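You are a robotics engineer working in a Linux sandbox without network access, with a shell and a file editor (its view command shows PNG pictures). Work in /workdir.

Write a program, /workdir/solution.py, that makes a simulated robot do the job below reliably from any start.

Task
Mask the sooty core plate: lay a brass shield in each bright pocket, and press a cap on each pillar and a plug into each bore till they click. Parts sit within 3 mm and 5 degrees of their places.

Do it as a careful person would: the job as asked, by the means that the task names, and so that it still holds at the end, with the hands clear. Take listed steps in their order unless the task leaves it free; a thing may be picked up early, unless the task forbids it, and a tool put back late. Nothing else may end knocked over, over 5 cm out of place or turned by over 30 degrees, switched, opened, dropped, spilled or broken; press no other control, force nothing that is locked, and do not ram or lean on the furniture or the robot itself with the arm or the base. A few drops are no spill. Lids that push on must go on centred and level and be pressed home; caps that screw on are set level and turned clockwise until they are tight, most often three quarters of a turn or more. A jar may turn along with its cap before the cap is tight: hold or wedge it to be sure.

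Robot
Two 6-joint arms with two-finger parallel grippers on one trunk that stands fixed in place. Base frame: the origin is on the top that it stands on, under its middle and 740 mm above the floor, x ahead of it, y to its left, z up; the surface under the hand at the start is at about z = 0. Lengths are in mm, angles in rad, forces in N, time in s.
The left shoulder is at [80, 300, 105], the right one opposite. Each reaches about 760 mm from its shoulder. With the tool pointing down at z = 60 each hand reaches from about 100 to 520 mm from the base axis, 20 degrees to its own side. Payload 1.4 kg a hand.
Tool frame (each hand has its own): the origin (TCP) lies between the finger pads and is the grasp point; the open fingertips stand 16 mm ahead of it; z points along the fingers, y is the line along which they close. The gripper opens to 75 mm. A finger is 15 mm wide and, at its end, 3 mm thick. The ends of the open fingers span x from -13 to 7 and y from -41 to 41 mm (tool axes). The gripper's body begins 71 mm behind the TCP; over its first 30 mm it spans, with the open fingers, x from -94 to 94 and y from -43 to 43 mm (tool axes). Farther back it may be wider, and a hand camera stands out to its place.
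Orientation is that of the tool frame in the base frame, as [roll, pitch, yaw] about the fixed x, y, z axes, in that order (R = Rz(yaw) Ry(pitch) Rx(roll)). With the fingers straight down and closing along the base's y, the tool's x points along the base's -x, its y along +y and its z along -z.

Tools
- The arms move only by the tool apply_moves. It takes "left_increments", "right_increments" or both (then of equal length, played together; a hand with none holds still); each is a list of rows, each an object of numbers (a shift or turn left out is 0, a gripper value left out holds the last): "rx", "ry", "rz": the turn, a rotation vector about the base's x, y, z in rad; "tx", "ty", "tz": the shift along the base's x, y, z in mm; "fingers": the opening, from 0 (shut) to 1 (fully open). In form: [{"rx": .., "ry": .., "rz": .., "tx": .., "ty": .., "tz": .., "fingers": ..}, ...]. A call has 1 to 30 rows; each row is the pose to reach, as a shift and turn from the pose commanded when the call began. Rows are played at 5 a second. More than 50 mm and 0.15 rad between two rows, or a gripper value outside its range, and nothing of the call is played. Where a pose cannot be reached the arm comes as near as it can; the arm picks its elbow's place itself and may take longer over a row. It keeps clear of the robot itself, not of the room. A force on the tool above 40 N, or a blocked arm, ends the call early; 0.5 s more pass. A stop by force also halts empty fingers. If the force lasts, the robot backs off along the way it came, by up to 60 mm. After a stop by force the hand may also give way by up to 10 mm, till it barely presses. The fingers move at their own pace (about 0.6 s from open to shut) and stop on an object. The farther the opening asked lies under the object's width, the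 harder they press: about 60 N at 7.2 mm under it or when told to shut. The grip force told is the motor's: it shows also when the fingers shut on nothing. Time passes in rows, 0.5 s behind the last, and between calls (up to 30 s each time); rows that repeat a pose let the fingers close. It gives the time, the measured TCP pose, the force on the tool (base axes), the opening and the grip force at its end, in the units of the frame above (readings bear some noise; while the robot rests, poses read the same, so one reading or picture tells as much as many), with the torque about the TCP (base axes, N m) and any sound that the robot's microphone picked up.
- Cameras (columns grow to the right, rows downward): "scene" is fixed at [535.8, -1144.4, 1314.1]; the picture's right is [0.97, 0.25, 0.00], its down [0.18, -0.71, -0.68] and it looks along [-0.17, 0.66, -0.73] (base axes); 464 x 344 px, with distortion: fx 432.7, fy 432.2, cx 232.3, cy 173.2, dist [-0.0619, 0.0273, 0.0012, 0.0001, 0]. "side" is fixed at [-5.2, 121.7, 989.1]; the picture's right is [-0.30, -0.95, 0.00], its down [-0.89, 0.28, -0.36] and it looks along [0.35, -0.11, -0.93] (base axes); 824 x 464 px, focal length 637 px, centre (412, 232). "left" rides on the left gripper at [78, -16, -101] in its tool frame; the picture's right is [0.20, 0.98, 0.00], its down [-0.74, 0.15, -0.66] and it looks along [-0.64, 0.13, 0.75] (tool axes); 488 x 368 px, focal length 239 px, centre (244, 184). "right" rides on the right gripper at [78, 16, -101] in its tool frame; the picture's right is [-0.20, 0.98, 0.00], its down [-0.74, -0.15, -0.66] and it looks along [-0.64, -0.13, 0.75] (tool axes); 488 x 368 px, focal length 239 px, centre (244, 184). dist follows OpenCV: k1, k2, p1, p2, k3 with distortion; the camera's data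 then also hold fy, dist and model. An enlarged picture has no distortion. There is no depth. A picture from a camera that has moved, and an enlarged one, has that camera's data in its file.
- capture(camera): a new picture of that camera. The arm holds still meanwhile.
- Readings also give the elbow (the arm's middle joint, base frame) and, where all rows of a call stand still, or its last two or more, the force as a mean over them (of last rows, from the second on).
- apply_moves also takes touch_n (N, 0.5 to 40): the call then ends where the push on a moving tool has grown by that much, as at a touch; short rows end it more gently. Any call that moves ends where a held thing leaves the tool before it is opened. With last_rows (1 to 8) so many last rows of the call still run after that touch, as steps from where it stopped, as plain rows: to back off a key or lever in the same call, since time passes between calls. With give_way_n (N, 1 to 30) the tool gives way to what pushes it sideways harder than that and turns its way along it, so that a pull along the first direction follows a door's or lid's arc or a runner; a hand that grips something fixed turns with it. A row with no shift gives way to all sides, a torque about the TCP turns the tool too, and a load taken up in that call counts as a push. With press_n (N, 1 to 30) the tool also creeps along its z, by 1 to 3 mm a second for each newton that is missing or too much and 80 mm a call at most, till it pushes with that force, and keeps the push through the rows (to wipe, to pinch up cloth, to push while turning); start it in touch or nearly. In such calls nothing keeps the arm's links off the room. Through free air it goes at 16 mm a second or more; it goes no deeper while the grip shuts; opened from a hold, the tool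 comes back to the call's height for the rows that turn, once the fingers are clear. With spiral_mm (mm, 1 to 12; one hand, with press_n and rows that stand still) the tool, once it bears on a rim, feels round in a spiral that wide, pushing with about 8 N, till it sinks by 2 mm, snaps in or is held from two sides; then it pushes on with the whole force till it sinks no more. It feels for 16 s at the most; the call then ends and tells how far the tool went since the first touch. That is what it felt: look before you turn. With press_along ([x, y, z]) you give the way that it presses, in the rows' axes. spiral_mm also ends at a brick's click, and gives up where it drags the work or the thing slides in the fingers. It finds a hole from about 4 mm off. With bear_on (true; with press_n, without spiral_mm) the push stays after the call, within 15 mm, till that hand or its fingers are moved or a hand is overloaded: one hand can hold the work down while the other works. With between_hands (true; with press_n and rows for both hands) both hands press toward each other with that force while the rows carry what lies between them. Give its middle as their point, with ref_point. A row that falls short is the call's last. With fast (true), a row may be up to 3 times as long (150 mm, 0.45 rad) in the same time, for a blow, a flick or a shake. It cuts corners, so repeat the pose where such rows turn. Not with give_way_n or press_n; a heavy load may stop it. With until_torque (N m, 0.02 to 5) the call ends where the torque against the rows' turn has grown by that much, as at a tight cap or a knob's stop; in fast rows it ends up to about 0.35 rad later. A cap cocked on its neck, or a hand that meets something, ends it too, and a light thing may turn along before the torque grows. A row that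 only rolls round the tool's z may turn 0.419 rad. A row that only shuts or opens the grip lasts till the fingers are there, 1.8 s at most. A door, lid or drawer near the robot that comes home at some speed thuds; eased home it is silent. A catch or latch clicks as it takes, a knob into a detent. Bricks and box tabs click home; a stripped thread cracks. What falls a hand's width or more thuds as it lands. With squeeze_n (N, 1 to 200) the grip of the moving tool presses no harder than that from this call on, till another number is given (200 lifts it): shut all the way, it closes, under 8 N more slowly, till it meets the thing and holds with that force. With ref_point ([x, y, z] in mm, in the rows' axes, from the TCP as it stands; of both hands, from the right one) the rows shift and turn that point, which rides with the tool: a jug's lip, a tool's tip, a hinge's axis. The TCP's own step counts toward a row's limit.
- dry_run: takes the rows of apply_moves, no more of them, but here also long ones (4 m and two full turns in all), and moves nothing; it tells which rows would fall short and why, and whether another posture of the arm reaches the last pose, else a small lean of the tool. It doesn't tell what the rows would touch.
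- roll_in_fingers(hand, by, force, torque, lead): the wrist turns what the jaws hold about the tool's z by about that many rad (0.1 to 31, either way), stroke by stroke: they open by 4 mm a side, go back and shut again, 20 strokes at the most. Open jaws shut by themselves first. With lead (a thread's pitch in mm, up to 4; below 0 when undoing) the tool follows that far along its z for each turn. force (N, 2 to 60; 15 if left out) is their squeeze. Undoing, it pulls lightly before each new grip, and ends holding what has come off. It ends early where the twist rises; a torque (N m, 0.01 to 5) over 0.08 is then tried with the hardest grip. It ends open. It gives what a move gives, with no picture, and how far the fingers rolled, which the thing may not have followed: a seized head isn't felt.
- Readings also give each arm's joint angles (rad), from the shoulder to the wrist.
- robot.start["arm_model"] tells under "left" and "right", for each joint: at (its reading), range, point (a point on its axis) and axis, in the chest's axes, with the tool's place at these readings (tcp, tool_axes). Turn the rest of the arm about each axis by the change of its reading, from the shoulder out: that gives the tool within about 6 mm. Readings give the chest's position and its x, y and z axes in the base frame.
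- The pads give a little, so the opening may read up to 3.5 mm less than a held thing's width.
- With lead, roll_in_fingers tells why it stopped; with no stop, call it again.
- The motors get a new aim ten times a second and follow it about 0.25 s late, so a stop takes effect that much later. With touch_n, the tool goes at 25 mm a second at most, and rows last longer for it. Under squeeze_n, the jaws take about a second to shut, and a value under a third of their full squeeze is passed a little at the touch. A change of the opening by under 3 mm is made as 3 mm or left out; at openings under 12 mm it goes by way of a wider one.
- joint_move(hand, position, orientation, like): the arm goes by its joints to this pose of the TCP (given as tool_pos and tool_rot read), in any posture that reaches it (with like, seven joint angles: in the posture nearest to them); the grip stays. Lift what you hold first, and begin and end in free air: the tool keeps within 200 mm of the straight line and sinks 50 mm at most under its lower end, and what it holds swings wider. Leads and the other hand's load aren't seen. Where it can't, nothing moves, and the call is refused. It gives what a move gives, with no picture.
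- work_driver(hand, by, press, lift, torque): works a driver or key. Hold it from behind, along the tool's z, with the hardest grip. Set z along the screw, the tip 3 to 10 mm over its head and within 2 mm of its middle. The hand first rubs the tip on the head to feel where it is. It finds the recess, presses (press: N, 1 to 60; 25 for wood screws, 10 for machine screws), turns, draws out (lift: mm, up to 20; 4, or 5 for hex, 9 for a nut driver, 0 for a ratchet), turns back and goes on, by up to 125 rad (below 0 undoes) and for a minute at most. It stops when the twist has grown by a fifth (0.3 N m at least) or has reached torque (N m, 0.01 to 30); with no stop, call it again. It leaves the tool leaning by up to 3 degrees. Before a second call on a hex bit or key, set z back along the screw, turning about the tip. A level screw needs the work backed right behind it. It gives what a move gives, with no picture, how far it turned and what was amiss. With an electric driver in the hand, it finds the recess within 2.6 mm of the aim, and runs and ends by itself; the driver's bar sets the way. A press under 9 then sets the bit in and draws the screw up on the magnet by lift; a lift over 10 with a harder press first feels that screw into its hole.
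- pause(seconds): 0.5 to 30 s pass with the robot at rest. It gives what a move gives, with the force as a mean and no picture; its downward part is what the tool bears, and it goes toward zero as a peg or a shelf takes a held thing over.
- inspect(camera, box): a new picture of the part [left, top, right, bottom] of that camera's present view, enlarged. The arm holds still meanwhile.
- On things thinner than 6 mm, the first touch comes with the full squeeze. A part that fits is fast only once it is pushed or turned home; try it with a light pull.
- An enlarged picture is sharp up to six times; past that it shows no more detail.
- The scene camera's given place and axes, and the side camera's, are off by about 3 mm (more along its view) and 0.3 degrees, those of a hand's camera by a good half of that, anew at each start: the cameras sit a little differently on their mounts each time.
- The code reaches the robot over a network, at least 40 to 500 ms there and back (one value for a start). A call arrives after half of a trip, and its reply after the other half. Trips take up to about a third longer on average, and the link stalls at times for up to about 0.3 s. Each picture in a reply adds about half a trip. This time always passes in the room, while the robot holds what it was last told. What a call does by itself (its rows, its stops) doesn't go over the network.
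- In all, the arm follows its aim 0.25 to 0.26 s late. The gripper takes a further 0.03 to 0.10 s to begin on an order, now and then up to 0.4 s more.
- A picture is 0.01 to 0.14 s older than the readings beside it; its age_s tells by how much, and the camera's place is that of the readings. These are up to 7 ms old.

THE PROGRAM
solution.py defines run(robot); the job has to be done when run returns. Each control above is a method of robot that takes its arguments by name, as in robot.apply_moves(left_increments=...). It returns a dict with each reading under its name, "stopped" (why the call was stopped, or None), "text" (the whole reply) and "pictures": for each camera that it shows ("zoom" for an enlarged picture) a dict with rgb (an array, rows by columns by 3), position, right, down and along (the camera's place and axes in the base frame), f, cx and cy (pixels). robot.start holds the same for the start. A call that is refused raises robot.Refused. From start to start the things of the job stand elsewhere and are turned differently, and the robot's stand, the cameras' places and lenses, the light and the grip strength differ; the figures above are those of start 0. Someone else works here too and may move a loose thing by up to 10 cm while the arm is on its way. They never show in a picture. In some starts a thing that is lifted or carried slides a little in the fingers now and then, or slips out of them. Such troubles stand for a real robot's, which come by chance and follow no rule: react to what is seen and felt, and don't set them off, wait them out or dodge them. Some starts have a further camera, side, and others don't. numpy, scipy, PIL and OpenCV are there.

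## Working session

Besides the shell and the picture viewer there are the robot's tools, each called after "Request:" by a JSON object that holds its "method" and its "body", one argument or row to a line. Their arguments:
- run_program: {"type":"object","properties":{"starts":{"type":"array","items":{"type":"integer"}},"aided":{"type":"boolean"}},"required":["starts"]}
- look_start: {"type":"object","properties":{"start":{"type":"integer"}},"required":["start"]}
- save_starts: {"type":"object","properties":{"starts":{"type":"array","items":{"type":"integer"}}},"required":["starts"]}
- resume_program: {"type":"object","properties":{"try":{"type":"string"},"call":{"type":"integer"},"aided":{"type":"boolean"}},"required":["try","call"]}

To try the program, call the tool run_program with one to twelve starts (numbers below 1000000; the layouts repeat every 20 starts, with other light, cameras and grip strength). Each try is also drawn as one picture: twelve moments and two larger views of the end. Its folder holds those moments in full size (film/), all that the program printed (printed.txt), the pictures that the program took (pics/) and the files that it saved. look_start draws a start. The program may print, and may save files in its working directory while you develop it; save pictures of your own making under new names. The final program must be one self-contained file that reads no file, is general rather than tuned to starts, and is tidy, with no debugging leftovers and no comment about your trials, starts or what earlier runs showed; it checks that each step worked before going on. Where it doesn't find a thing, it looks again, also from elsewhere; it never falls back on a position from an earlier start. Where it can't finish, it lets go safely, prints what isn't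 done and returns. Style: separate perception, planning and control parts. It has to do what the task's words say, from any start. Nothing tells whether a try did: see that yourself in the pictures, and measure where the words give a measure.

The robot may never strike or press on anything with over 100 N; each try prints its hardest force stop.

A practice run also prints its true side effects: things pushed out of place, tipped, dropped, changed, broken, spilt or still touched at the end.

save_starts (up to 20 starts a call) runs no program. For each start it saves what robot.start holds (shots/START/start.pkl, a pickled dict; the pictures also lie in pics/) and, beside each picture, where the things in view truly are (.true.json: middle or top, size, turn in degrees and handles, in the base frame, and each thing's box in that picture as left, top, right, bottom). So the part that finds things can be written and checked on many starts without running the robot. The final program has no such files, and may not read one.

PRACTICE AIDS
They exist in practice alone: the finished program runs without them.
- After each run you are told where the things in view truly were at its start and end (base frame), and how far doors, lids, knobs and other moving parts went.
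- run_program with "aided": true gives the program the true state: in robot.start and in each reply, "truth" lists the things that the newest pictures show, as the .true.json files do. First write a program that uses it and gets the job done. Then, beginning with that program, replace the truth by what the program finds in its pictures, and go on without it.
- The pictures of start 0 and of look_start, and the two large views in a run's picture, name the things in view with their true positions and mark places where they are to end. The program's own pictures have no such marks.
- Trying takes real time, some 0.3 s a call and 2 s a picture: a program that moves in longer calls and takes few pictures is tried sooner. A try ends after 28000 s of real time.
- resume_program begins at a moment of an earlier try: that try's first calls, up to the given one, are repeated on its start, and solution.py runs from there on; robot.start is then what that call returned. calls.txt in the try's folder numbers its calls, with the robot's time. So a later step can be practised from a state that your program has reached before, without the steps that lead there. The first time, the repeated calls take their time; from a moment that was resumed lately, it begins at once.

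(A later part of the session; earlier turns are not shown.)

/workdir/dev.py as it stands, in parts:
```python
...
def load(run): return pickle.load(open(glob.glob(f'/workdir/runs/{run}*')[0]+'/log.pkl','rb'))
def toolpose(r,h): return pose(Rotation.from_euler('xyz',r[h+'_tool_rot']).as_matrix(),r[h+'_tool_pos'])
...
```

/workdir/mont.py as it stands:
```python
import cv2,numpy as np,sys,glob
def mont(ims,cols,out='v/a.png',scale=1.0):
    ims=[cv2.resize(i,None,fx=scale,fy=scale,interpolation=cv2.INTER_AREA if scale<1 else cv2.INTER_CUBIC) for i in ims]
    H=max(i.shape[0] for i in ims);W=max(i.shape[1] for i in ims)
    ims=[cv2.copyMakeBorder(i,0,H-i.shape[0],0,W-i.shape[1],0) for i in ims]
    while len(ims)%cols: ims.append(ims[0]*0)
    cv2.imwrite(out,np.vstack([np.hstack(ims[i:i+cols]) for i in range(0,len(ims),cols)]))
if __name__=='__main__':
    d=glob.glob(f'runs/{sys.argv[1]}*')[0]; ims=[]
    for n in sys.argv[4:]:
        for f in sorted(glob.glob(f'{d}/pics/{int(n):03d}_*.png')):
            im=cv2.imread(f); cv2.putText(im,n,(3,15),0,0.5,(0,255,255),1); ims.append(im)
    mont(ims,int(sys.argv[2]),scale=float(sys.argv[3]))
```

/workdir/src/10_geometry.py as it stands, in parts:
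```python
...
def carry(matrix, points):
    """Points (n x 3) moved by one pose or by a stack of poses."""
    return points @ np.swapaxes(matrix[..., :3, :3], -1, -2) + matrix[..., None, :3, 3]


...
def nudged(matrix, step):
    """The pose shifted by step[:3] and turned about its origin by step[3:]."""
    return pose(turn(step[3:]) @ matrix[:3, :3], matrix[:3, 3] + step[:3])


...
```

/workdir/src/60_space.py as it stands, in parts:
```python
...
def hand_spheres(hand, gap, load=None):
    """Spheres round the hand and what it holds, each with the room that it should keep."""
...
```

View /workdir/v/a.png

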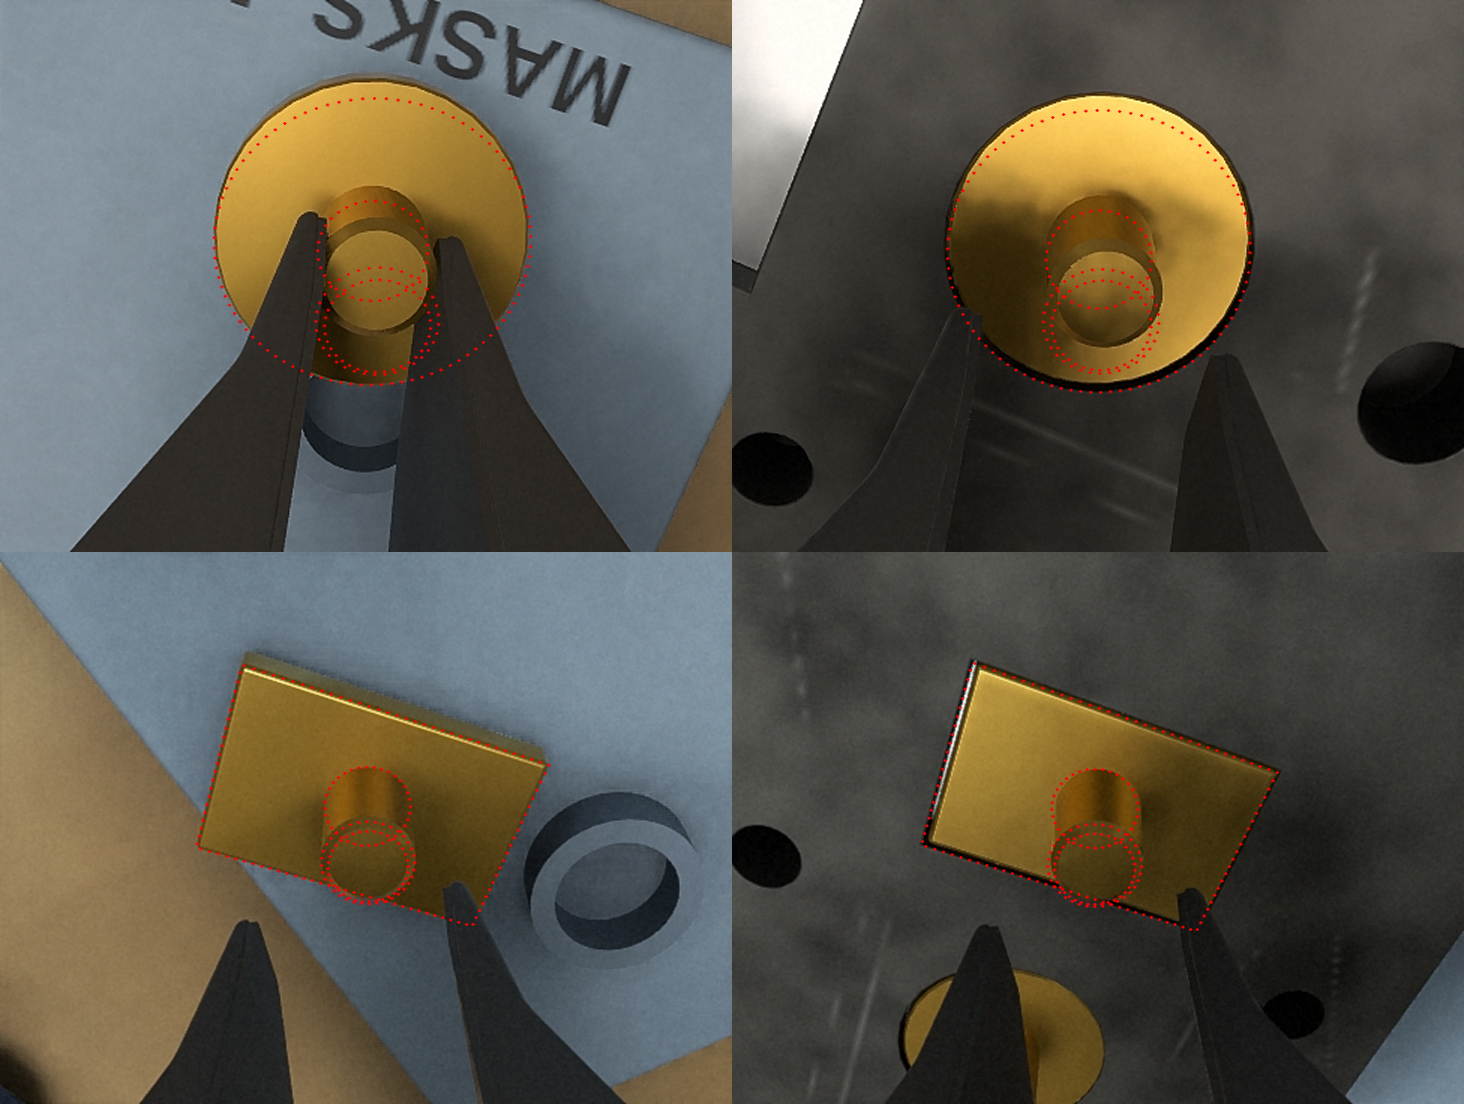

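```bash
cd /workdir && cat > knock.py <<'E'
from dev import *
L=load('011_start0'); c=np.array([372,-20,0.])
last=None
for i in range(486,523):
    n,k,r=L[i]
    T=[(t['centre'],t['tilt']) for t in r.get('truth') or [] if 'large' in t['name'] and t['centre'][1]>0]
    if T!=last: print(i,n,T); last=T
# path of call 519
T0=toolpose(L[514][2] if 'left_tool_pos' in L[514][2] else L[516][2],'left')
for i in (516,517,518,519,520):
    n,k,r=L[i]; print(i,n,len(k.get('left_increments',[])),r.get('left_tool_pos'),r.get('left_force'))
r=[x for x in L[:519] if 'left_tool_pos' in x[2]][-1][2]; T0=toolpose(r,'left')
S=hand_spheres('left',36.)
for row in L[519][1]['left_increments']:
    T=nudged(T0,np.array([row[x] for x in ('tx','ty','tz','rx','ry','rz')])); P=carry(T,S[:,:3])
    d=np.hypot(np.maximum(np.linalg.norm(P[:,:2]-(286,137),axis=1)-14,0),np.maximum(P[:,2]-41,0))-S[:,3]
    print(T[:3,3].round(),d.min().round(),S[d.argmin()].round(),end=' | ')
E
python knock.py
```

```text
486 apply_moves [([286.0, 137.0, 27.0], 0)]
519 apply_moves [([281.0, 207.0, 26.0], 90)]
516 apply_moves 5 [328.1, 187.5, 62.9] [-0.5, -0.7, -2.1]
517 capture 0 None None
518 inspect 0 None None
519 apply_moves 12 [327.3, 190.9, 63.4] [-0.5, 0.3, 1.4]
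520 capture 0 None None
[327. 187.  61.] 42.0 [ 6. 18. 16.  2.] | [326. 187.  86.] 51.0 [ 6. 18. 16.  2.] | [326. 187.  81.] 48.0 [ 6. 18. 16.  2.] | [323. 187.  78.] 46.0 [ 6. 18. 16.  2.] | [321. 187.  76.] 44.0 [ 6. 18. 16.  2.] | [321. 187.  75.] 42.0 [  6. -18.  16.   2.] | [322. 188.  76.] 43.0 [  6. -18.  16.   2.] | [324. 189.  77.] 45.0 [ 6. 18. 16.  2.] | [328. 190.  79.] 48.0 [ 6. 18. 16.  2.] | [327. 190.  75.] 45.0 [ 6. 18. 16.  2.] | [326. 190.  53.] 38.0 [ 6. 18. 16.  2.] | [326. 190.  53.] 38.0 [ 6. 18. 16.  2.] | 
```

```bash
cd /workdir; wc -l src/*.py; cat src/00_head.py src/10_geometry.py src/20_shapes.py src/25_kinds.py
```

```text
    10 src/00_head.py
   143 src/10_geometry.py
    77 src/20_shapes.py
   100 src/25_kinds.py
   138 src/30_edges.py
   108 src/40_fixture.py
   244 src/45_parts.py
   198 src/47_scene.py
   118 src/50_calibration.py
   114 src/60_space.py
   105 src/62_grasps.py
   132 src/65_routes.py
   200 src/70_arm.py
   190 src/80_work.py
   216 src/85_skills.py
   107 src/90_job.py
  2200 total
"""Mask the sooty core plate: shields into the pockets, plugs into the bores, caps onto the pillars."""

from dataclasses import dataclass, replace
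from itertools import permutations

import cv2
import numpy as np
from scipy.optimize import minimize
from scipy.spatial import ConvexHull
from scipy.spatial.transform import Rotation
# ----------------------------------------------------------------------------
# Geometry helpers and the arm's kinematics (mm, rad; poses are 4 x 4 matrices)
# ----------------------------------------------------------------------------

UP = np.array([0.0, 0.0, 1.0])
SIDE = {"left": 1.0, "right": -1.0}
JOINT_LOW = np.array([-2.583, -1.536, 0.035, -1.536, 0.035, -2.059])
JOINT_HIGH = np.array([3.019, 2.059, 3.054, 1.536, 3.107, 2.059])
UPPER_ARM, FOREARM, WRIST = 264.0, np.array([245.0, 0.0, 60.0]), 74.0
FLANGE_TO_TCP = np.array([166.3, 0.0, -44.0])
FLANGE_AXES = np.array([[0.0, 0.0, 1.0], [0.0, 1.0, 0.0], [-1.0, 0.0, 0.0]])
TOOL_DOWN = np.diag([-1.0, 1.0, -1.0])


def unit(v):
    return v / np.maximum(np.linalg.norm(v, axis=-1, keepdims=True), 1e-9)


def rot(axis, angle):
    """Rotations about coordinate axis 0, 1 or 2 by any array of angles."""
    angle = np.asarray(angle, float)
    i, j = (axis + 1) % 3, (axis + 2) % 3
    matrix = np.zeros(angle.shape + (3, 3))
    matrix[..., axis, axis] = 1.0
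    matrix[..., i, i] = matrix[..., j, j] = np.cos(angle)
    matrix[..., j, i] = np.sin(angle)
    matrix[..., i, j] = -np.sin(angle)
    return matrix


def turn(vector):
    return cv2.Rodrigues(np.asarray(vector, float))[0]


def turn_vector(matrix):
    return Rotation.from_matrix(matrix).as_rotvec()


def pose(axes, origin):
    axes, origin = np.asarray(axes, float), np.asarray(origin, float)
    matrix = np.zeros(np.broadcast_shapes(axes.shape[:-2], origin.shape[:-1]) + (4, 4))
    matrix[..., :3, :3], matrix[..., :3, 3], matrix[..., 3, 3] = axes, origin, 1.0
    return matrix


def inverse(matrix):
    axes = np.swapaxes(matrix[..., :3, :3], -1, -2)
    return pose(axes, -apply_axes(axes, matrix[..., :3, 3]))


def apply_axes(axes, vector):
    return (axes @ np.asarray(vector, float)[..., None])[..., 0]


def carry(matrix, points):
    """Points (n x 3) moved by one pose or by a stack of poses."""
    return points @ np.swapaxes(matrix[..., :3, :3], -1, -2) + matrix[..., None, :3, 3]


def shifted(matrix, shift):
    return pose(matrix[..., :3, :3], matrix[..., :3, 3] + shift)


def nudged(matrix, step):
    """The pose shifted by step[:3] and turned about its origin by step[3:]."""
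    return pose(turn(step[3:]) @ matrix[:3, :3], matrix[:3, 3] + step[:3])


def difference(goal, start):
    """The step for which nudged(start, step) is the goal."""
    return np.concatenate([goal[:3, 3] - start[:3, 3], turn_vector(goal[:3, :3] @ start[:3, :3].T)])


def angle_between(a, b):
    return np.arccos(np.clip(np.sum(unit(a) * unit(b), -1), -1.0, 1.0))


def wrapped(angle, period=2 * np.pi):
    return (angle + period / 2) % period - period / 2


def tool_axes(heading, lean):
    """Fingers down, camera behind; a positive lean points them toward the heading."""
    return rot(2, heading) @ rot(1, -np.asarray(lean, float)) @ TOOL_DOWN


def shoulder(hand):
    return np.array([60.0, 300.0 * SIDE[hand], 105.0])


def chain(hand, q):
    """Tool pose, points on the joint axes and these axes, for joint angles (... x 6)."""
    side, q = SIDE[hand], np.asarray(q, float)
    steps = (
        (2, -side, 0.0, (20.0, 0.0, 0.0)),
        (1, 1.0, 0.0, (0.0, 0.0, UPPER_ARM)),
        (1, 1.0, np.pi / 2, FOREARM),
        (1, 1.0, 0.0, (WRIST, 0.0, 0.0)),
        (2, side, np.pi / 2, (0.0, 0.0, 0.0)),
        (0, -side, 0.0, FLANGE_TO_TCP),
    )
    axes, point = np.eye(3), shoulder(hand) + np.zeros(q.shape[:-1] + (3,))
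    points, directions = [], []
    for i, (axis, sense, zero, link) in enumerate(steps):
        axes = axes @ rot(axis, sense * (q[..., i] - zero))
        points.append(point)
        directions.append(sense * axes[..., axis])
        point = point + apply_axes(axes, link)
    return pose(axes @ FLANGE_AXES, point), np.stack(points, -2), np.stack(directions, -2)


def forward(hand, q):
    return chain(hand, q)[0]


def jacobian(hand, q):
    tool, points, axes = chain(hand, q)
    return np.concatenate([np.cross(axes, tool[:3, 3] - points), axes], 1).T


def joints_for(hand, tool):
    """Joint angles (elbow up) for tool poses; not a number where the arm is too short."""
    side, axes = SIDE[hand], tool[..., :3, :3]
    wrist = tool[..., :3, 3] - apply_axes(axes @ FLANGE_AXES.T, FLANGE_TO_TCP) - shoulder(hand)
    bearing = np.arctan2(wrist[..., 1], wrist[..., 0])
    local = rot(2, -bearing) @ axes @ FLANGE_AXES.T
    swing = np.arcsin(np.clip(local[..., 1, 0], -1.0, 1.0))
    pitch = np.arctan2(-local[..., 2, 0], local[..., 0, 0])
    rest = rot(2, -swing) @ rot(1, -pitch) @ local
    roll = np.arctan2(rest[..., 2, 1], rest[..., 1, 1])
    out = np.hypot(wrist[..., 0], wrist[..., 1]) - 20.0 - WRIST * np.cos(pitch)
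    high = wrist[..., 2] + WRIST * np.sin(pitch)
    span = np.hypot(out, high)
    cosine = (span**2 + UPPER_ARM**2 - FOREARM @ FOREARM) / (2 * span * UPPER_ARM)
    upper = np.arctan2(out, high) - np.arccos(np.where(abs(cosine) < 0.995, cosine, np.nan))
    fore = np.arctan2(UPPER_ARM * np.cos(upper) - high, out - UPPER_ARM * np.sin(upper))
    fore = fore + np.arctan2(FOREARM[2], FOREARM[0])
    return np.stack([-side * bearing, upper, fore - upper + np.pi / 2, pitch - fore,
                     side * swing + np.pi / 2, -side * roll], -1)


def joint_margin(q):
    return np.nan_to_num(np.minimum(q - JOINT_LOW, JOINT_HIGH - q).min(-1), nan=-1.0)
# ----------------------------------------------------------------------------
# Shapes of the hand, the fixture and the parts.  The work frame lies on the
# table under the plate's middle, x across the plate, y along it, z up.
# ----------------------------------------------------------------------------


class Convex:
    """A convex solid, kept as its corners and its face planes."""

    def __init__(self, corners, planes=None):
        self.corners = np.asarray(corners, float)
        if planes is None:
            planes = np.unique(ConvexHull(self.corners).equations.round(5), axis=0)
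        self.planes = planes

    def moved(self, matrix):
        normals = self.planes[:, :3] @ matrix[:3, :3].T
        planes = np.column_stack([normals, self.planes[:, 3] - normals @ matrix[:3, 3]])
        return Convex(carry(matrix, self.corners), planes)

    def hides(self, eye, points, margin=0.0):
        """Which points the solid, grown by the margin, hides from the eye."""
        start = self.planes[:, :3] @ eye + self.planes[:, 3] - margin
        rate = (points - eye) @ self.planes[:, :3].T
        share = -start / np.where(abs(rate) < 1e-9, 1e-9, rate)
        enter = np.where(rate <= -1e-9, share, 0.0).max(1)
        leave = np.where(rate > -1e-9, share, 1.0).min(1)
        return np.maximum(enter, 0.0) < np.minimum(leave, 1.0)


def circle(radius, height, centre=(0.0, 0.0), count=36):
    angles = np.arange(count) * 2 * np.pi / count
    return np.column_stack([centre[0] + radius * np.cos(angles), centre[1] + radius * np.sin(angles),
                            np.full(count, float(height))])


def rectangle(half, height, centre=(0.0, 0.0)):
    signs = np.array([[1, 1], [-1, 1], [-1, -1], [1, -1]], float)
    return np.column_stack([signs * half + centre, np.full(4, float(height))])


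def turned(profile, centre=(0.0, 0.0), count=36):
    return Convex(np.vstack([circle(r, z, centre, count) for r, z in profile]))


def block(half, low, high, centre=(0.0, 0.0)):
    return Convex(np.vstack([rectangle(half, low, centre), rectangle(half, high, centre)]))


BOARD_HALF, BOARD_TOP = np.array([130.0, 330.0]), 12.0
PLATE_HALF, PLATE_TOP = np.array([70.0, 105.0]), 36.0
PILLAR_TOP, PILLAR_CHAMFER = 66.3, 1.9
POCKET_FLOOR = 30.0
RING_TOP = 22.0
RINGS = ((-60.0, 270.0, 10.4, 14.4), (80.0, -275.0, 10.4, 14.4),
         (5.0, -190.0, 6.9, 10.9), (-70.0, -275.0, 6.9, 10.9))
PILLARS = ((48.0, 80.0, 8.0), (-48.0, 80.0, 8.0), (-48.0, -80.0, 8.0), (48.0, -80.0, 11.0))
BORES = ((50.0, 0.0, 6.0), (-50.0, 0.0, 6.0), (0.0, 80.0, 9.5), (0.0, -80.0, 9.5))
ROUND_POCKET = (0.0, -28.0, 20.5)
OBLONG_POCKET = (0.0, 28.0, np.array([25.5, 16.5]))

BOARD = Convex(np.vstack([rectangle(BOARD_HALF - inset, z) for inset, z in
                          ((2.5, 1.0), (0.7, 1.8), (0, 3.5), (0, 10.0), (0.7, 11.7), (2.5, 12.5))]))
PLATE = block(PLATE_HALF, BOARD_TOP + 0.9, PLATE_TOP)
PILLAR_SOLIDS = [turned([(r, PLATE_TOP), (r, PILLAR_TOP)], (x, y), 12) for x, y, r in PILLARS]

# Cuts through one finger: z, least x, greatest x and thickness, in the tool frame.
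FINGER_CUTS = ((16, -4, 6, 3), (0, -19, 7, 6), (-20, -38, 8, 11), (-35, -55, 9, 17),
               (-50, -93, 9, 25), (-66, -94, 9, 27))
FINGERS = [Convex([(x, sense * y, z) for z, back, front, thick in FINGER_CUTS
                   for x in (back, front) for y in (0, thick)]) for sense in (1, -1)]
PALM = block((52.0, 45.0), -86.0, -64.0, (-43.0, 0.0))


def hand_solids(tool, gap):
    slides = [tool @ pose(np.eye(3), (0.0, sense * gap / 2, 0.0)) for sense in (1, -1)]
    return [finger.moved(slide) for finger, slide in zip(FINGERS, slides)] + [PALM.moved(tool)]


@dataclass(eq=False)
class Kind:
    """One sort of part.  Its frame has the origin in the middle of its foot and z toward its top.

    `entry` and `release` are the foot's heights over a seat at which it enters and is let go;
    `leeway` is the tilt from which it falls upright when it is let go on level ground.
    """

    name: str
    colour: str
    solids: list
    grip_height: float
    grip_radius: float
    seats: list
    entry: float
    release: float
    leeway: float
    mouth: float = 0.0
    oblong: bool = False

    def __post_init__(self):
        self.corners = np.vstack([solid.corners for solid in self.solids])
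        self.height = self.corners[:, 2].max()
        self.middle, self.grip = UP * self.height / 2, UP * self.grip_height
        self.radius = np.linalg.norm(self.corners - self.middle, axis=1).max()
        self.clicks = self.colour != "brass"


def shield(name, leaf, pocket):
    knob = turned([(6.0, 6.0), (6.0, 24.1), (5.1, 25.0)])
    return Kind(name, "brass", [leaf, knob], 18.0, 6.0, [np.array([*pocket[:2], POCKET_FLOOR])],
                entry=PLATE_TOP - POCKET_FLOOR, release=0.0, leeway=0.0, oblong=np.ndim(pocket[2]) > 0)


def cap(name, colour, radius, pillars):
    body = turned([(radius, 0.0), (radius, 32.0), (radius - 1.25, 33.25)])
    return Kind(name, colour, [body], 23.0, radius, [np.array([x, y, PLATE_TOP]) for x, y, _ in pillars],
                entry=PILLAR_TOP - PLATE_TOP, release=16.0, leeway=0.36, mouth=pillars[0][2] + 0.5)


def plug(name, colour, stem, head, bores):
    solids = [turned([(stem - 1.5, 0.0), (stem, 1.5), (stem, 14.0)]),
              turned([(head, 14.0), (head + 0.5, 15.8), (head + 0.5, 26.5), (head, 28.0), (head - 1.0, 29.0)])]
    return Kind(name, colour, solids, 23.0, head, [np.array([x, y, PLATE_TOP - 14.0]) for x, y, _ in bores],
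                entry=14.0, release=6.0, leeway=(stem - 4.5) / 22.0)


KINDS = (
    shield("round shield", turned([(19.8, 0.0), (20.1, 0.3), (20.1, 5.7), (19.8, 6.0)]), ROUND_POCKET),
    shield("oblong shield", block((25.05, 16.05), 0.0, 5.9), OBLONG_POCKET),
    cap("wide cap", "orange", 15.0, PILLARS[3:]),
    cap("cap", "red", 12.0, PILLARS[:3]),
    plug("large plug", "blue", 9.0, 13.5, BORES[2:]),
    plug("small plug", "green", 5.45, 10.0, BORES[:2]),
)


@dataclass(eq=False)
class Part:
    kind: Kind
    place: np.ndarray
    share: float = 0.0
    end_known: bool = True
    home: bool = False

    @property
    def middle(self):
        return carry(self.place, self.kind.middle[None])[0]

    @property
    def grip(self):
        return carry(self.place, self.kind.grip[None])[0]

    @property
    def top(self):
        return carry(self.place, UP[None] * self.kind.height)[0]

    @property
    def tilt(self):
        return angle_between(self.place[:3, 2], UP)

    @property
    def solids(self):
        return [solid.moved(self.place) for solid in self.kind.solids]


def ground_height(point):
    """The height of the table, board or plate under a point."""
    for half, top in ((PLATE_HALF, PLATE_TOP), (BOARD_HALF, BOARD_TOP)):
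        if np.all(abs(point[:2]) < half):
            return top
    return 0.0


def resting(kind, axes, spot):
    """The place of a part with these axes whose middle is over the spot and which touches the ground."""
    origin = np.append(spot[:2] - (axes @ kind.middle)[:2], ground_height(spot) - (kind.corners @ axes[2]).min())
    return pose(axes, origin)
```

```bash
cd /workdir; cat src/30_edges.py src/40_fixture.py
```

```text
# ----------------------------------------------------------------------------
# Perception: fitting the edges of a known shape to pictures
# ----------------------------------------------------------------------------


class Picture:
    """One picture with its lens; the camera's pose is kept apart, as it has to be found."""

    def __init__(self, data, cast=(0.0, 0.0)):
        self.cast = cast
        self.rgb = np.ascontiguousarray(data["rgb"][..., :3], np.float32)
        self.f = float(data["f"])
        self.centre = np.array([data["cx"], data["cy"]], float) - 0.5
        self.size = np.array(self.rgb.shape[1::-1], float)
        left, _, right = np.linalg.svd(np.stack([data["right"], data["down"], data["along"]], 1))
        self.told_pose = pose(left @ right, data["position"])

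    def project(self, camera, points):
        local = (points - camera[:3, 3]) @ camera[:3, :3]
        return self.f * local[..., :2] / np.maximum(local[..., 2:], 1e-3) + self.centre

    def rays(self, camera, pixels):
        flat = (np.asarray(pixels, float) - self.centre) / self.f
        return np.concatenate([flat, np.ones(flat.shape[:-1] + (1,))], -1) @ camera[:3, :3].T

    def contains(self, pixels, border=0.0):
        return np.all((pixels >= border) & (pixels <= self.size - 1 - border), -1)

    def colours_at(self, pixels):
        pixels = np.clip(pixels, -9.0, 9999.0).astype(np.float32)
        return cv2.remap(self.rgb, pixels[..., 0], pixels[..., 1], cv2.INTER_LINEAR,
                         borderMode=cv2.BORDER_REPLICATE)


@dataclass
class Edges:
    """Points on edges.  The colour mix `rise` grows from an edge's left to its right side."""

    points: np.ndarray
    tangents: np.ndarray
    rise: np.ndarray
    group: np.ndarray

    def __getitem__(self, keep):
        return Edges(self.points[keep], self.tangents[keep], self.rise[keep], self.group[keep])

    def __len__(self):
        return len(self.points)

    @staticmethod
    def joined(pieces):
        names = ("points", "tangents", "rise", "group")
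        return Edges(*(np.concatenate([getattr(piece, name) for piece in pieces]) for name in names))

    def unhidden(self, eye, solids, margin):
        keep = np.ones(len(self), bool)
        for solid in solids:
            keep &= ~solid.hides(eye, self.points, margin)
        return self[keep]


def loop_edges(corners, spacing, rise, group=0):
    """Points along a closed line that runs counter-clockwise as the camera sees it."""
    sides = np.roll(corners, -1, 0) - corners
    ends = np.cumsum(np.linalg.norm(sides, axis=1))
    count = max(int(ends[-1] / spacing), 8)
    way = (np.arange(count) + 0.5) * ends[-1] / count
    index = np.searchsorted(ends, way)
    tangents = unit(sides)[index]
    points = corners[index] + sides[index] - tangents * (ends[index] - way)[:, None]
    return Edges(points, tangents, np.tile(np.asarray(rise, float), (count, 1)), np.full(count, group))


def outline_edges(solid, eye, spacing, rise, group=0):
    """The outline of a convex solid as seen from the eye."""
    towards = solid.corners - eye
    ahead = unit(unit(towards).mean(0))
    if (towards @ ahead).min() < 1.0:
        ahead = -UP
    across = unit(np.cross(ahead, (0.37, 0.61, 0.23)))
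    flat = towards @ np.column_stack([across, np.cross(across, ahead)]) / (towards @ ahead)[:, None]
    order = cv2.convexHull((1000 * flat).astype(np.float32), returnPoints=False)[:, 0]
    return loop_edges(solid.corners[order], spacing, rise, group)


def edge_normals(picture, camera, edges):
    pixels = picture.project(camera, edges.points)
    along = unit(picture.project(camera, edges.points + 0.1 * edges.tangents) - pixels)
    return pixels, np.column_stack([-along[:, 1], along[:, 0]])


def edge_strengths(picture, pixels, normals, rise, reach):
    """The signed contrast across each edge, for every shift from -reach to reach pixels."""
    offsets = np.arange(-reach - 1, reach + 2)
    line = pixels[:, None] + offsets[None, :, None] * normals[:, None]
    aside = np.column_stack([normals[:, 1], -normals[:, 0]])[:, None]
    colours = sum(picture.colours_at(line + k * aside) for k in (-1, 0, 1)) / 3
    value = np.einsum("nkc,nc->nk", colours, rise)
    slope = (value[:, 2:] - value[:, :-2]) * picture.contains(line[:, 1:-1], 1.0)
    light = colours.mean(2)
    return slope, slope / ((light[:, 2:] + light[:, :-2]) / 2 + 25.0)


def match_edges(picture, camera, edges, reach):
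    """For each edge point in view: how far off its edge lies (pixels) and how clear it is."""
    pixels, normals = edge_normals(picture, camera, edges)
    seen = picture.contains(pixels, 3.0)
    edges, pixels, normals = edges[seen], pixels[seen], normals[seen]
    if not len(edges):
        return edges, normals, np.zeros(0), np.zeros(0)
    slope, contrast = edge_strengths(picture, pixels, normals, edges.rise, reach + 1)
    before, middle, after = slope[:, :-2], slope[:, 1:-1], slope[:, 2:]
    clear = np.where((middle >= before) & (middle > after), np.clip(contrast[:, 1:-1], 0, 0.6), 0.0)
    offsets = np.arange(-reach, reach + 1)
    best = np.argmax(np.sqrt(clear) * np.exp(-0.5 * (offsets / reach) ** 2), 1)
    rows = np.arange(len(best))
    bend = np.minimum(before + after - 2 * middle, -1e-6)[rows, best]
    fine = np.clip(0.5 * (before - after)[rows, best] / bend, -0.5, 0.5)
    return edges, normals, offsets[best] + fine, np.clip((clear[rows, best] - 0.04) / 0.12, 0.0, 1.0)


def point_rates(picture, camera, points, normals):
    """How far (pixels) an edge moves along its normal for each mm that its point moves."""
    local = (points - camera[:3, 3]) @ camera[:3, :3]
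    inward = -np.sum(normals * local[:, :2], 1) / local[:, 2]
    return np.column_stack([normals, inward]) @ camera[:3, :3].T * (picture.f / local[:, 2:])


def robust_step(rates, misses, clear, groups, tolerance, prior, pull):
    """A least-squares step that ignores stray edges; one group counts as a few points at most."""
    weights, step = clear, np.zeros(rates.shape[1])
    crowd = 1.0 + np.bincount(groups, clear)[groups] / 12.0
    for _ in range(4):
        weights = clear / (1.0 + ((misses - rates @ step) / tolerance) ** 2) ** 2
        weighted = rates.T * (weights / crowd / tolerance**2)
        information = weighted @ rates
        step = np.linalg.solve(information + prior, weighted @ misses + prior @ pull)
    return step, information, weights
# ----------------------------------------------------------------------------
# Perception: where a hand's camera is, from the board and the plate
# ----------------------------------------------------------------------------

BRIGHTER = np.full(3, 1 / 3)
WARMER = np.array([0.7, 0.0, -0.7])


def rim_edges(corners, eye, spacing, group, depth, focal):
    """The rim of a hollow, with the width (pixels) of the wall seen under each point."""
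    edges = loop_edges(corners, spacing, BRIGHTER, group)
    sight = edges.points - eye
    outward = np.cross(edges.tangents, UP)
    return edges, focal * depth * np.sum(outward * sight, 1) / np.sum(sight**2, 1)


def fixture_edges(eye, focal, filled, with_board=True):
    """The edges of the plate (and board) that show from the eye; filled places are left out."""
    pieces = [outline_edges(PLATE, eye, 4.0, BRIGHTER, 0)]
    top, wall = rim_edges(rectangle(PLATE_HALF, PLATE_TOP), eye, 4.0, 4, PLATE_TOP - BOARD_TOP, focal)
    top.rise[:] = -0.6 * BRIGHTER - WARMER
    pieces.append(top[wall < -4.0])
    for edges in pieces:
        edges.group += np.round(np.arctan2(edges.tangents[:, 1], edges.tangents[:, 0]) * 2 / np.pi).astype(int) % 4
    for i, (x, y, radius) in enumerate(BORES):
        if (x, y) not in filled:
            pieces.append(loop_edges(circle(radius, PLATE_TOP, (x, y)), 2.0, BRIGHTER, 8 + i))
    for i, (x, y, size) in enumerate((ROUND_POCKET, OBLONG_POCKET)):
        if (x, y) not in filled:
            corners = (rectangle if i else circle)(size, PLATE_TOP, (x, y))
            rim, wall = rim_edges(corners, eye, 3.0, 12 + i, PLATE_TOP - POCKET_FLOOR, focal)
            sunk = (PLATE_TOP - POCKET_FLOOR) * UP + 0.55 * np.cross(rim.tangents, UP)
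            floor = Edges(rim.points - (wall > 0)[:, None] * sunk, rim.tangents, -rim.rise, rim.group)
            pieces += [rim[wall > 4.0], floor[(wall < 0.0) | (wall > 3.0)]]
    edges = Edges.joined(pieces)
    if with_board:
        pieces = [outline_edges(BOARD, eye, 7.0, WARMER, 14)]
        heading = np.arctan2(pieces[0].tangents[:, 1], pieces[0].tangents[:, 0])
        pieces[0].group += np.round(heading * 2 / np.pi).astype(int) % 4
        for i, (x, y, inner, outer) in enumerate(RINGS):
            rim, wall = rim_edges(circle(inner, RING_TOP, (x, y)), eye, 2.5, 18 + i, 10.0, focal)
            brim, side = rim_edges(circle(outer, RING_TOP, (x, y)), eye, 2.5, 18 + i, 10.0, focal)
            brim.rise *= -1
            pieces += [rim[wall > 2.0], brim[side < -2.0]]
        edges = Edges.joined([edges, Edges.joined(pieces).unhidden(eye, [PLATE], 3.0)])
    tops = [loop_edges(circle(r - PILLAR_CHAMFER, PILLAR_TOP, (x, y)), 2.0, -BRIGHTER, 22 + i)
            for i, (x, y, r) in enumerate(PILLARS) if (x, y) not in filled]
    edges = Edges.joined([edges.unhidden(eye, PILLAR_SOLIDS, 2.0)] + tops)
    return edges[abs(edges.tangents[:, 2]) < 0.5]


def best_camera_turn(picture, camera, edges, reach):
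    """The small turn of the camera under which the most edges fall on edges of the picture."""
    pixels, normals = edge_normals(picture, camera, edges)
    seen = picture.contains(pixels, 3.0)
    if seen.sum() < 15:
        return camera
    edges, pixels, normals = edges[seen], pixels[seen], normals[seen]
    span = 2 * reach + 4
    contrast = edge_strengths(picture, pixels, normals, edges.rise, span)[1]
    contrast = cv2.dilate(np.clip(contrast, 0.0, 0.3).astype(np.float32), np.ones((1, 3)))
    contrast = cv2.blur(contrast, (3, 1)) / np.sqrt(1.0 + np.bincount(edges.group)[edges.group] / 12.0)[:, None]
    rates = np.cross(point_rates(picture, camera, edges.points, normals), edges.points - camera[:3, 3])
    grid = np.arange(-reach, reach + 1, 2.0 + reach // 20) / picture.f
    turns = np.stack(np.meshgrid(grid, grid, grid[len(grid) // 2 % 2::2]), -1).reshape(-1, 3) @ camera[:3, :3].T
    index = np.clip(np.rint(turns @ rates.T).astype(np.int32) + span, 0, 2 * span)
    scores = contrast[np.arange(len(edges)), index].sum(1)
    scores *= 1.0 - 0.05 * np.sum(turns**2, 1) * (picture.f / reach) ** 2
    return nudged(camera, np.concatenate([np.zeros(3), turns[np.argmax(scores)]]))


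@dataclass
class CameraFit:
    camera: np.ndarray
    information: np.ndarray
    matched: float
    share: float


def fit_camera(pictures, guess, doubt, solids, filled=(), with_board=True, reach=12):
    """Refine the camera's pose; `doubt` is the covariance of the guess, `solids` hide edges."""
    prior = np.linalg.inv(doubt)

    def visible(camera, picture, margin):
        edges = fixture_edges(camera[:3, 3], picture.f, filled, with_board)
        ahead = (edges.points - camera[:3, 3]) @ camera[:3, 2] > 30.0
        edges = edges[ahead & picture.contains(picture.project(camera, edges.points), -margin)]
        return edges.unhidden(camera[:3, 3], solids(camera), 2.5)

    camera = best_camera_turn(pictures[0], guess, visible(guess, pictures[0], 0), reach)
    information, weights, views = np.zeros((6, 6)), np.zeros(1), []
    for stage, (span, tolerance) in enumerate(((8, 3.0), (6, 2.0), (4, 1.2), (3, 0.8), (3, 0.6), (3, 0.6))):
        if stage % 2 == 0:
            views = [(picture, visible(camera, picture, 8)) for picture in pictures[:1 if stage < 2 else None]]
        rows = []
        for picture, edges in views:
            scale = np.sqrt(picture.f / pictures[0].f)
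            edges, normals, misses, clear = match_edges(picture, camera, edges, int(span * scale))
            rates = point_rates(picture, camera, edges.points, normals)
            rates = np.column_stack([-rates, np.cross(rates, edges.points - camera[:3, 3])])
            rows.append((rates / scale, misses / scale, clear, edges.group))
        rates, misses, clear, groups = (np.concatenate(column) for column in zip(*rows))
        if len(misses) < 10:
            return CameraFit(guess, np.zeros((6, 6)), 0.0, 0.0)
        step, information, weights = robust_step(rates, misses, clear, groups, tolerance, prior,
                                                 difference(guess, camera))
        camera = nudged(camera, step)
    return CameraFit(camera, information, weights.sum(), weights.mean())
```

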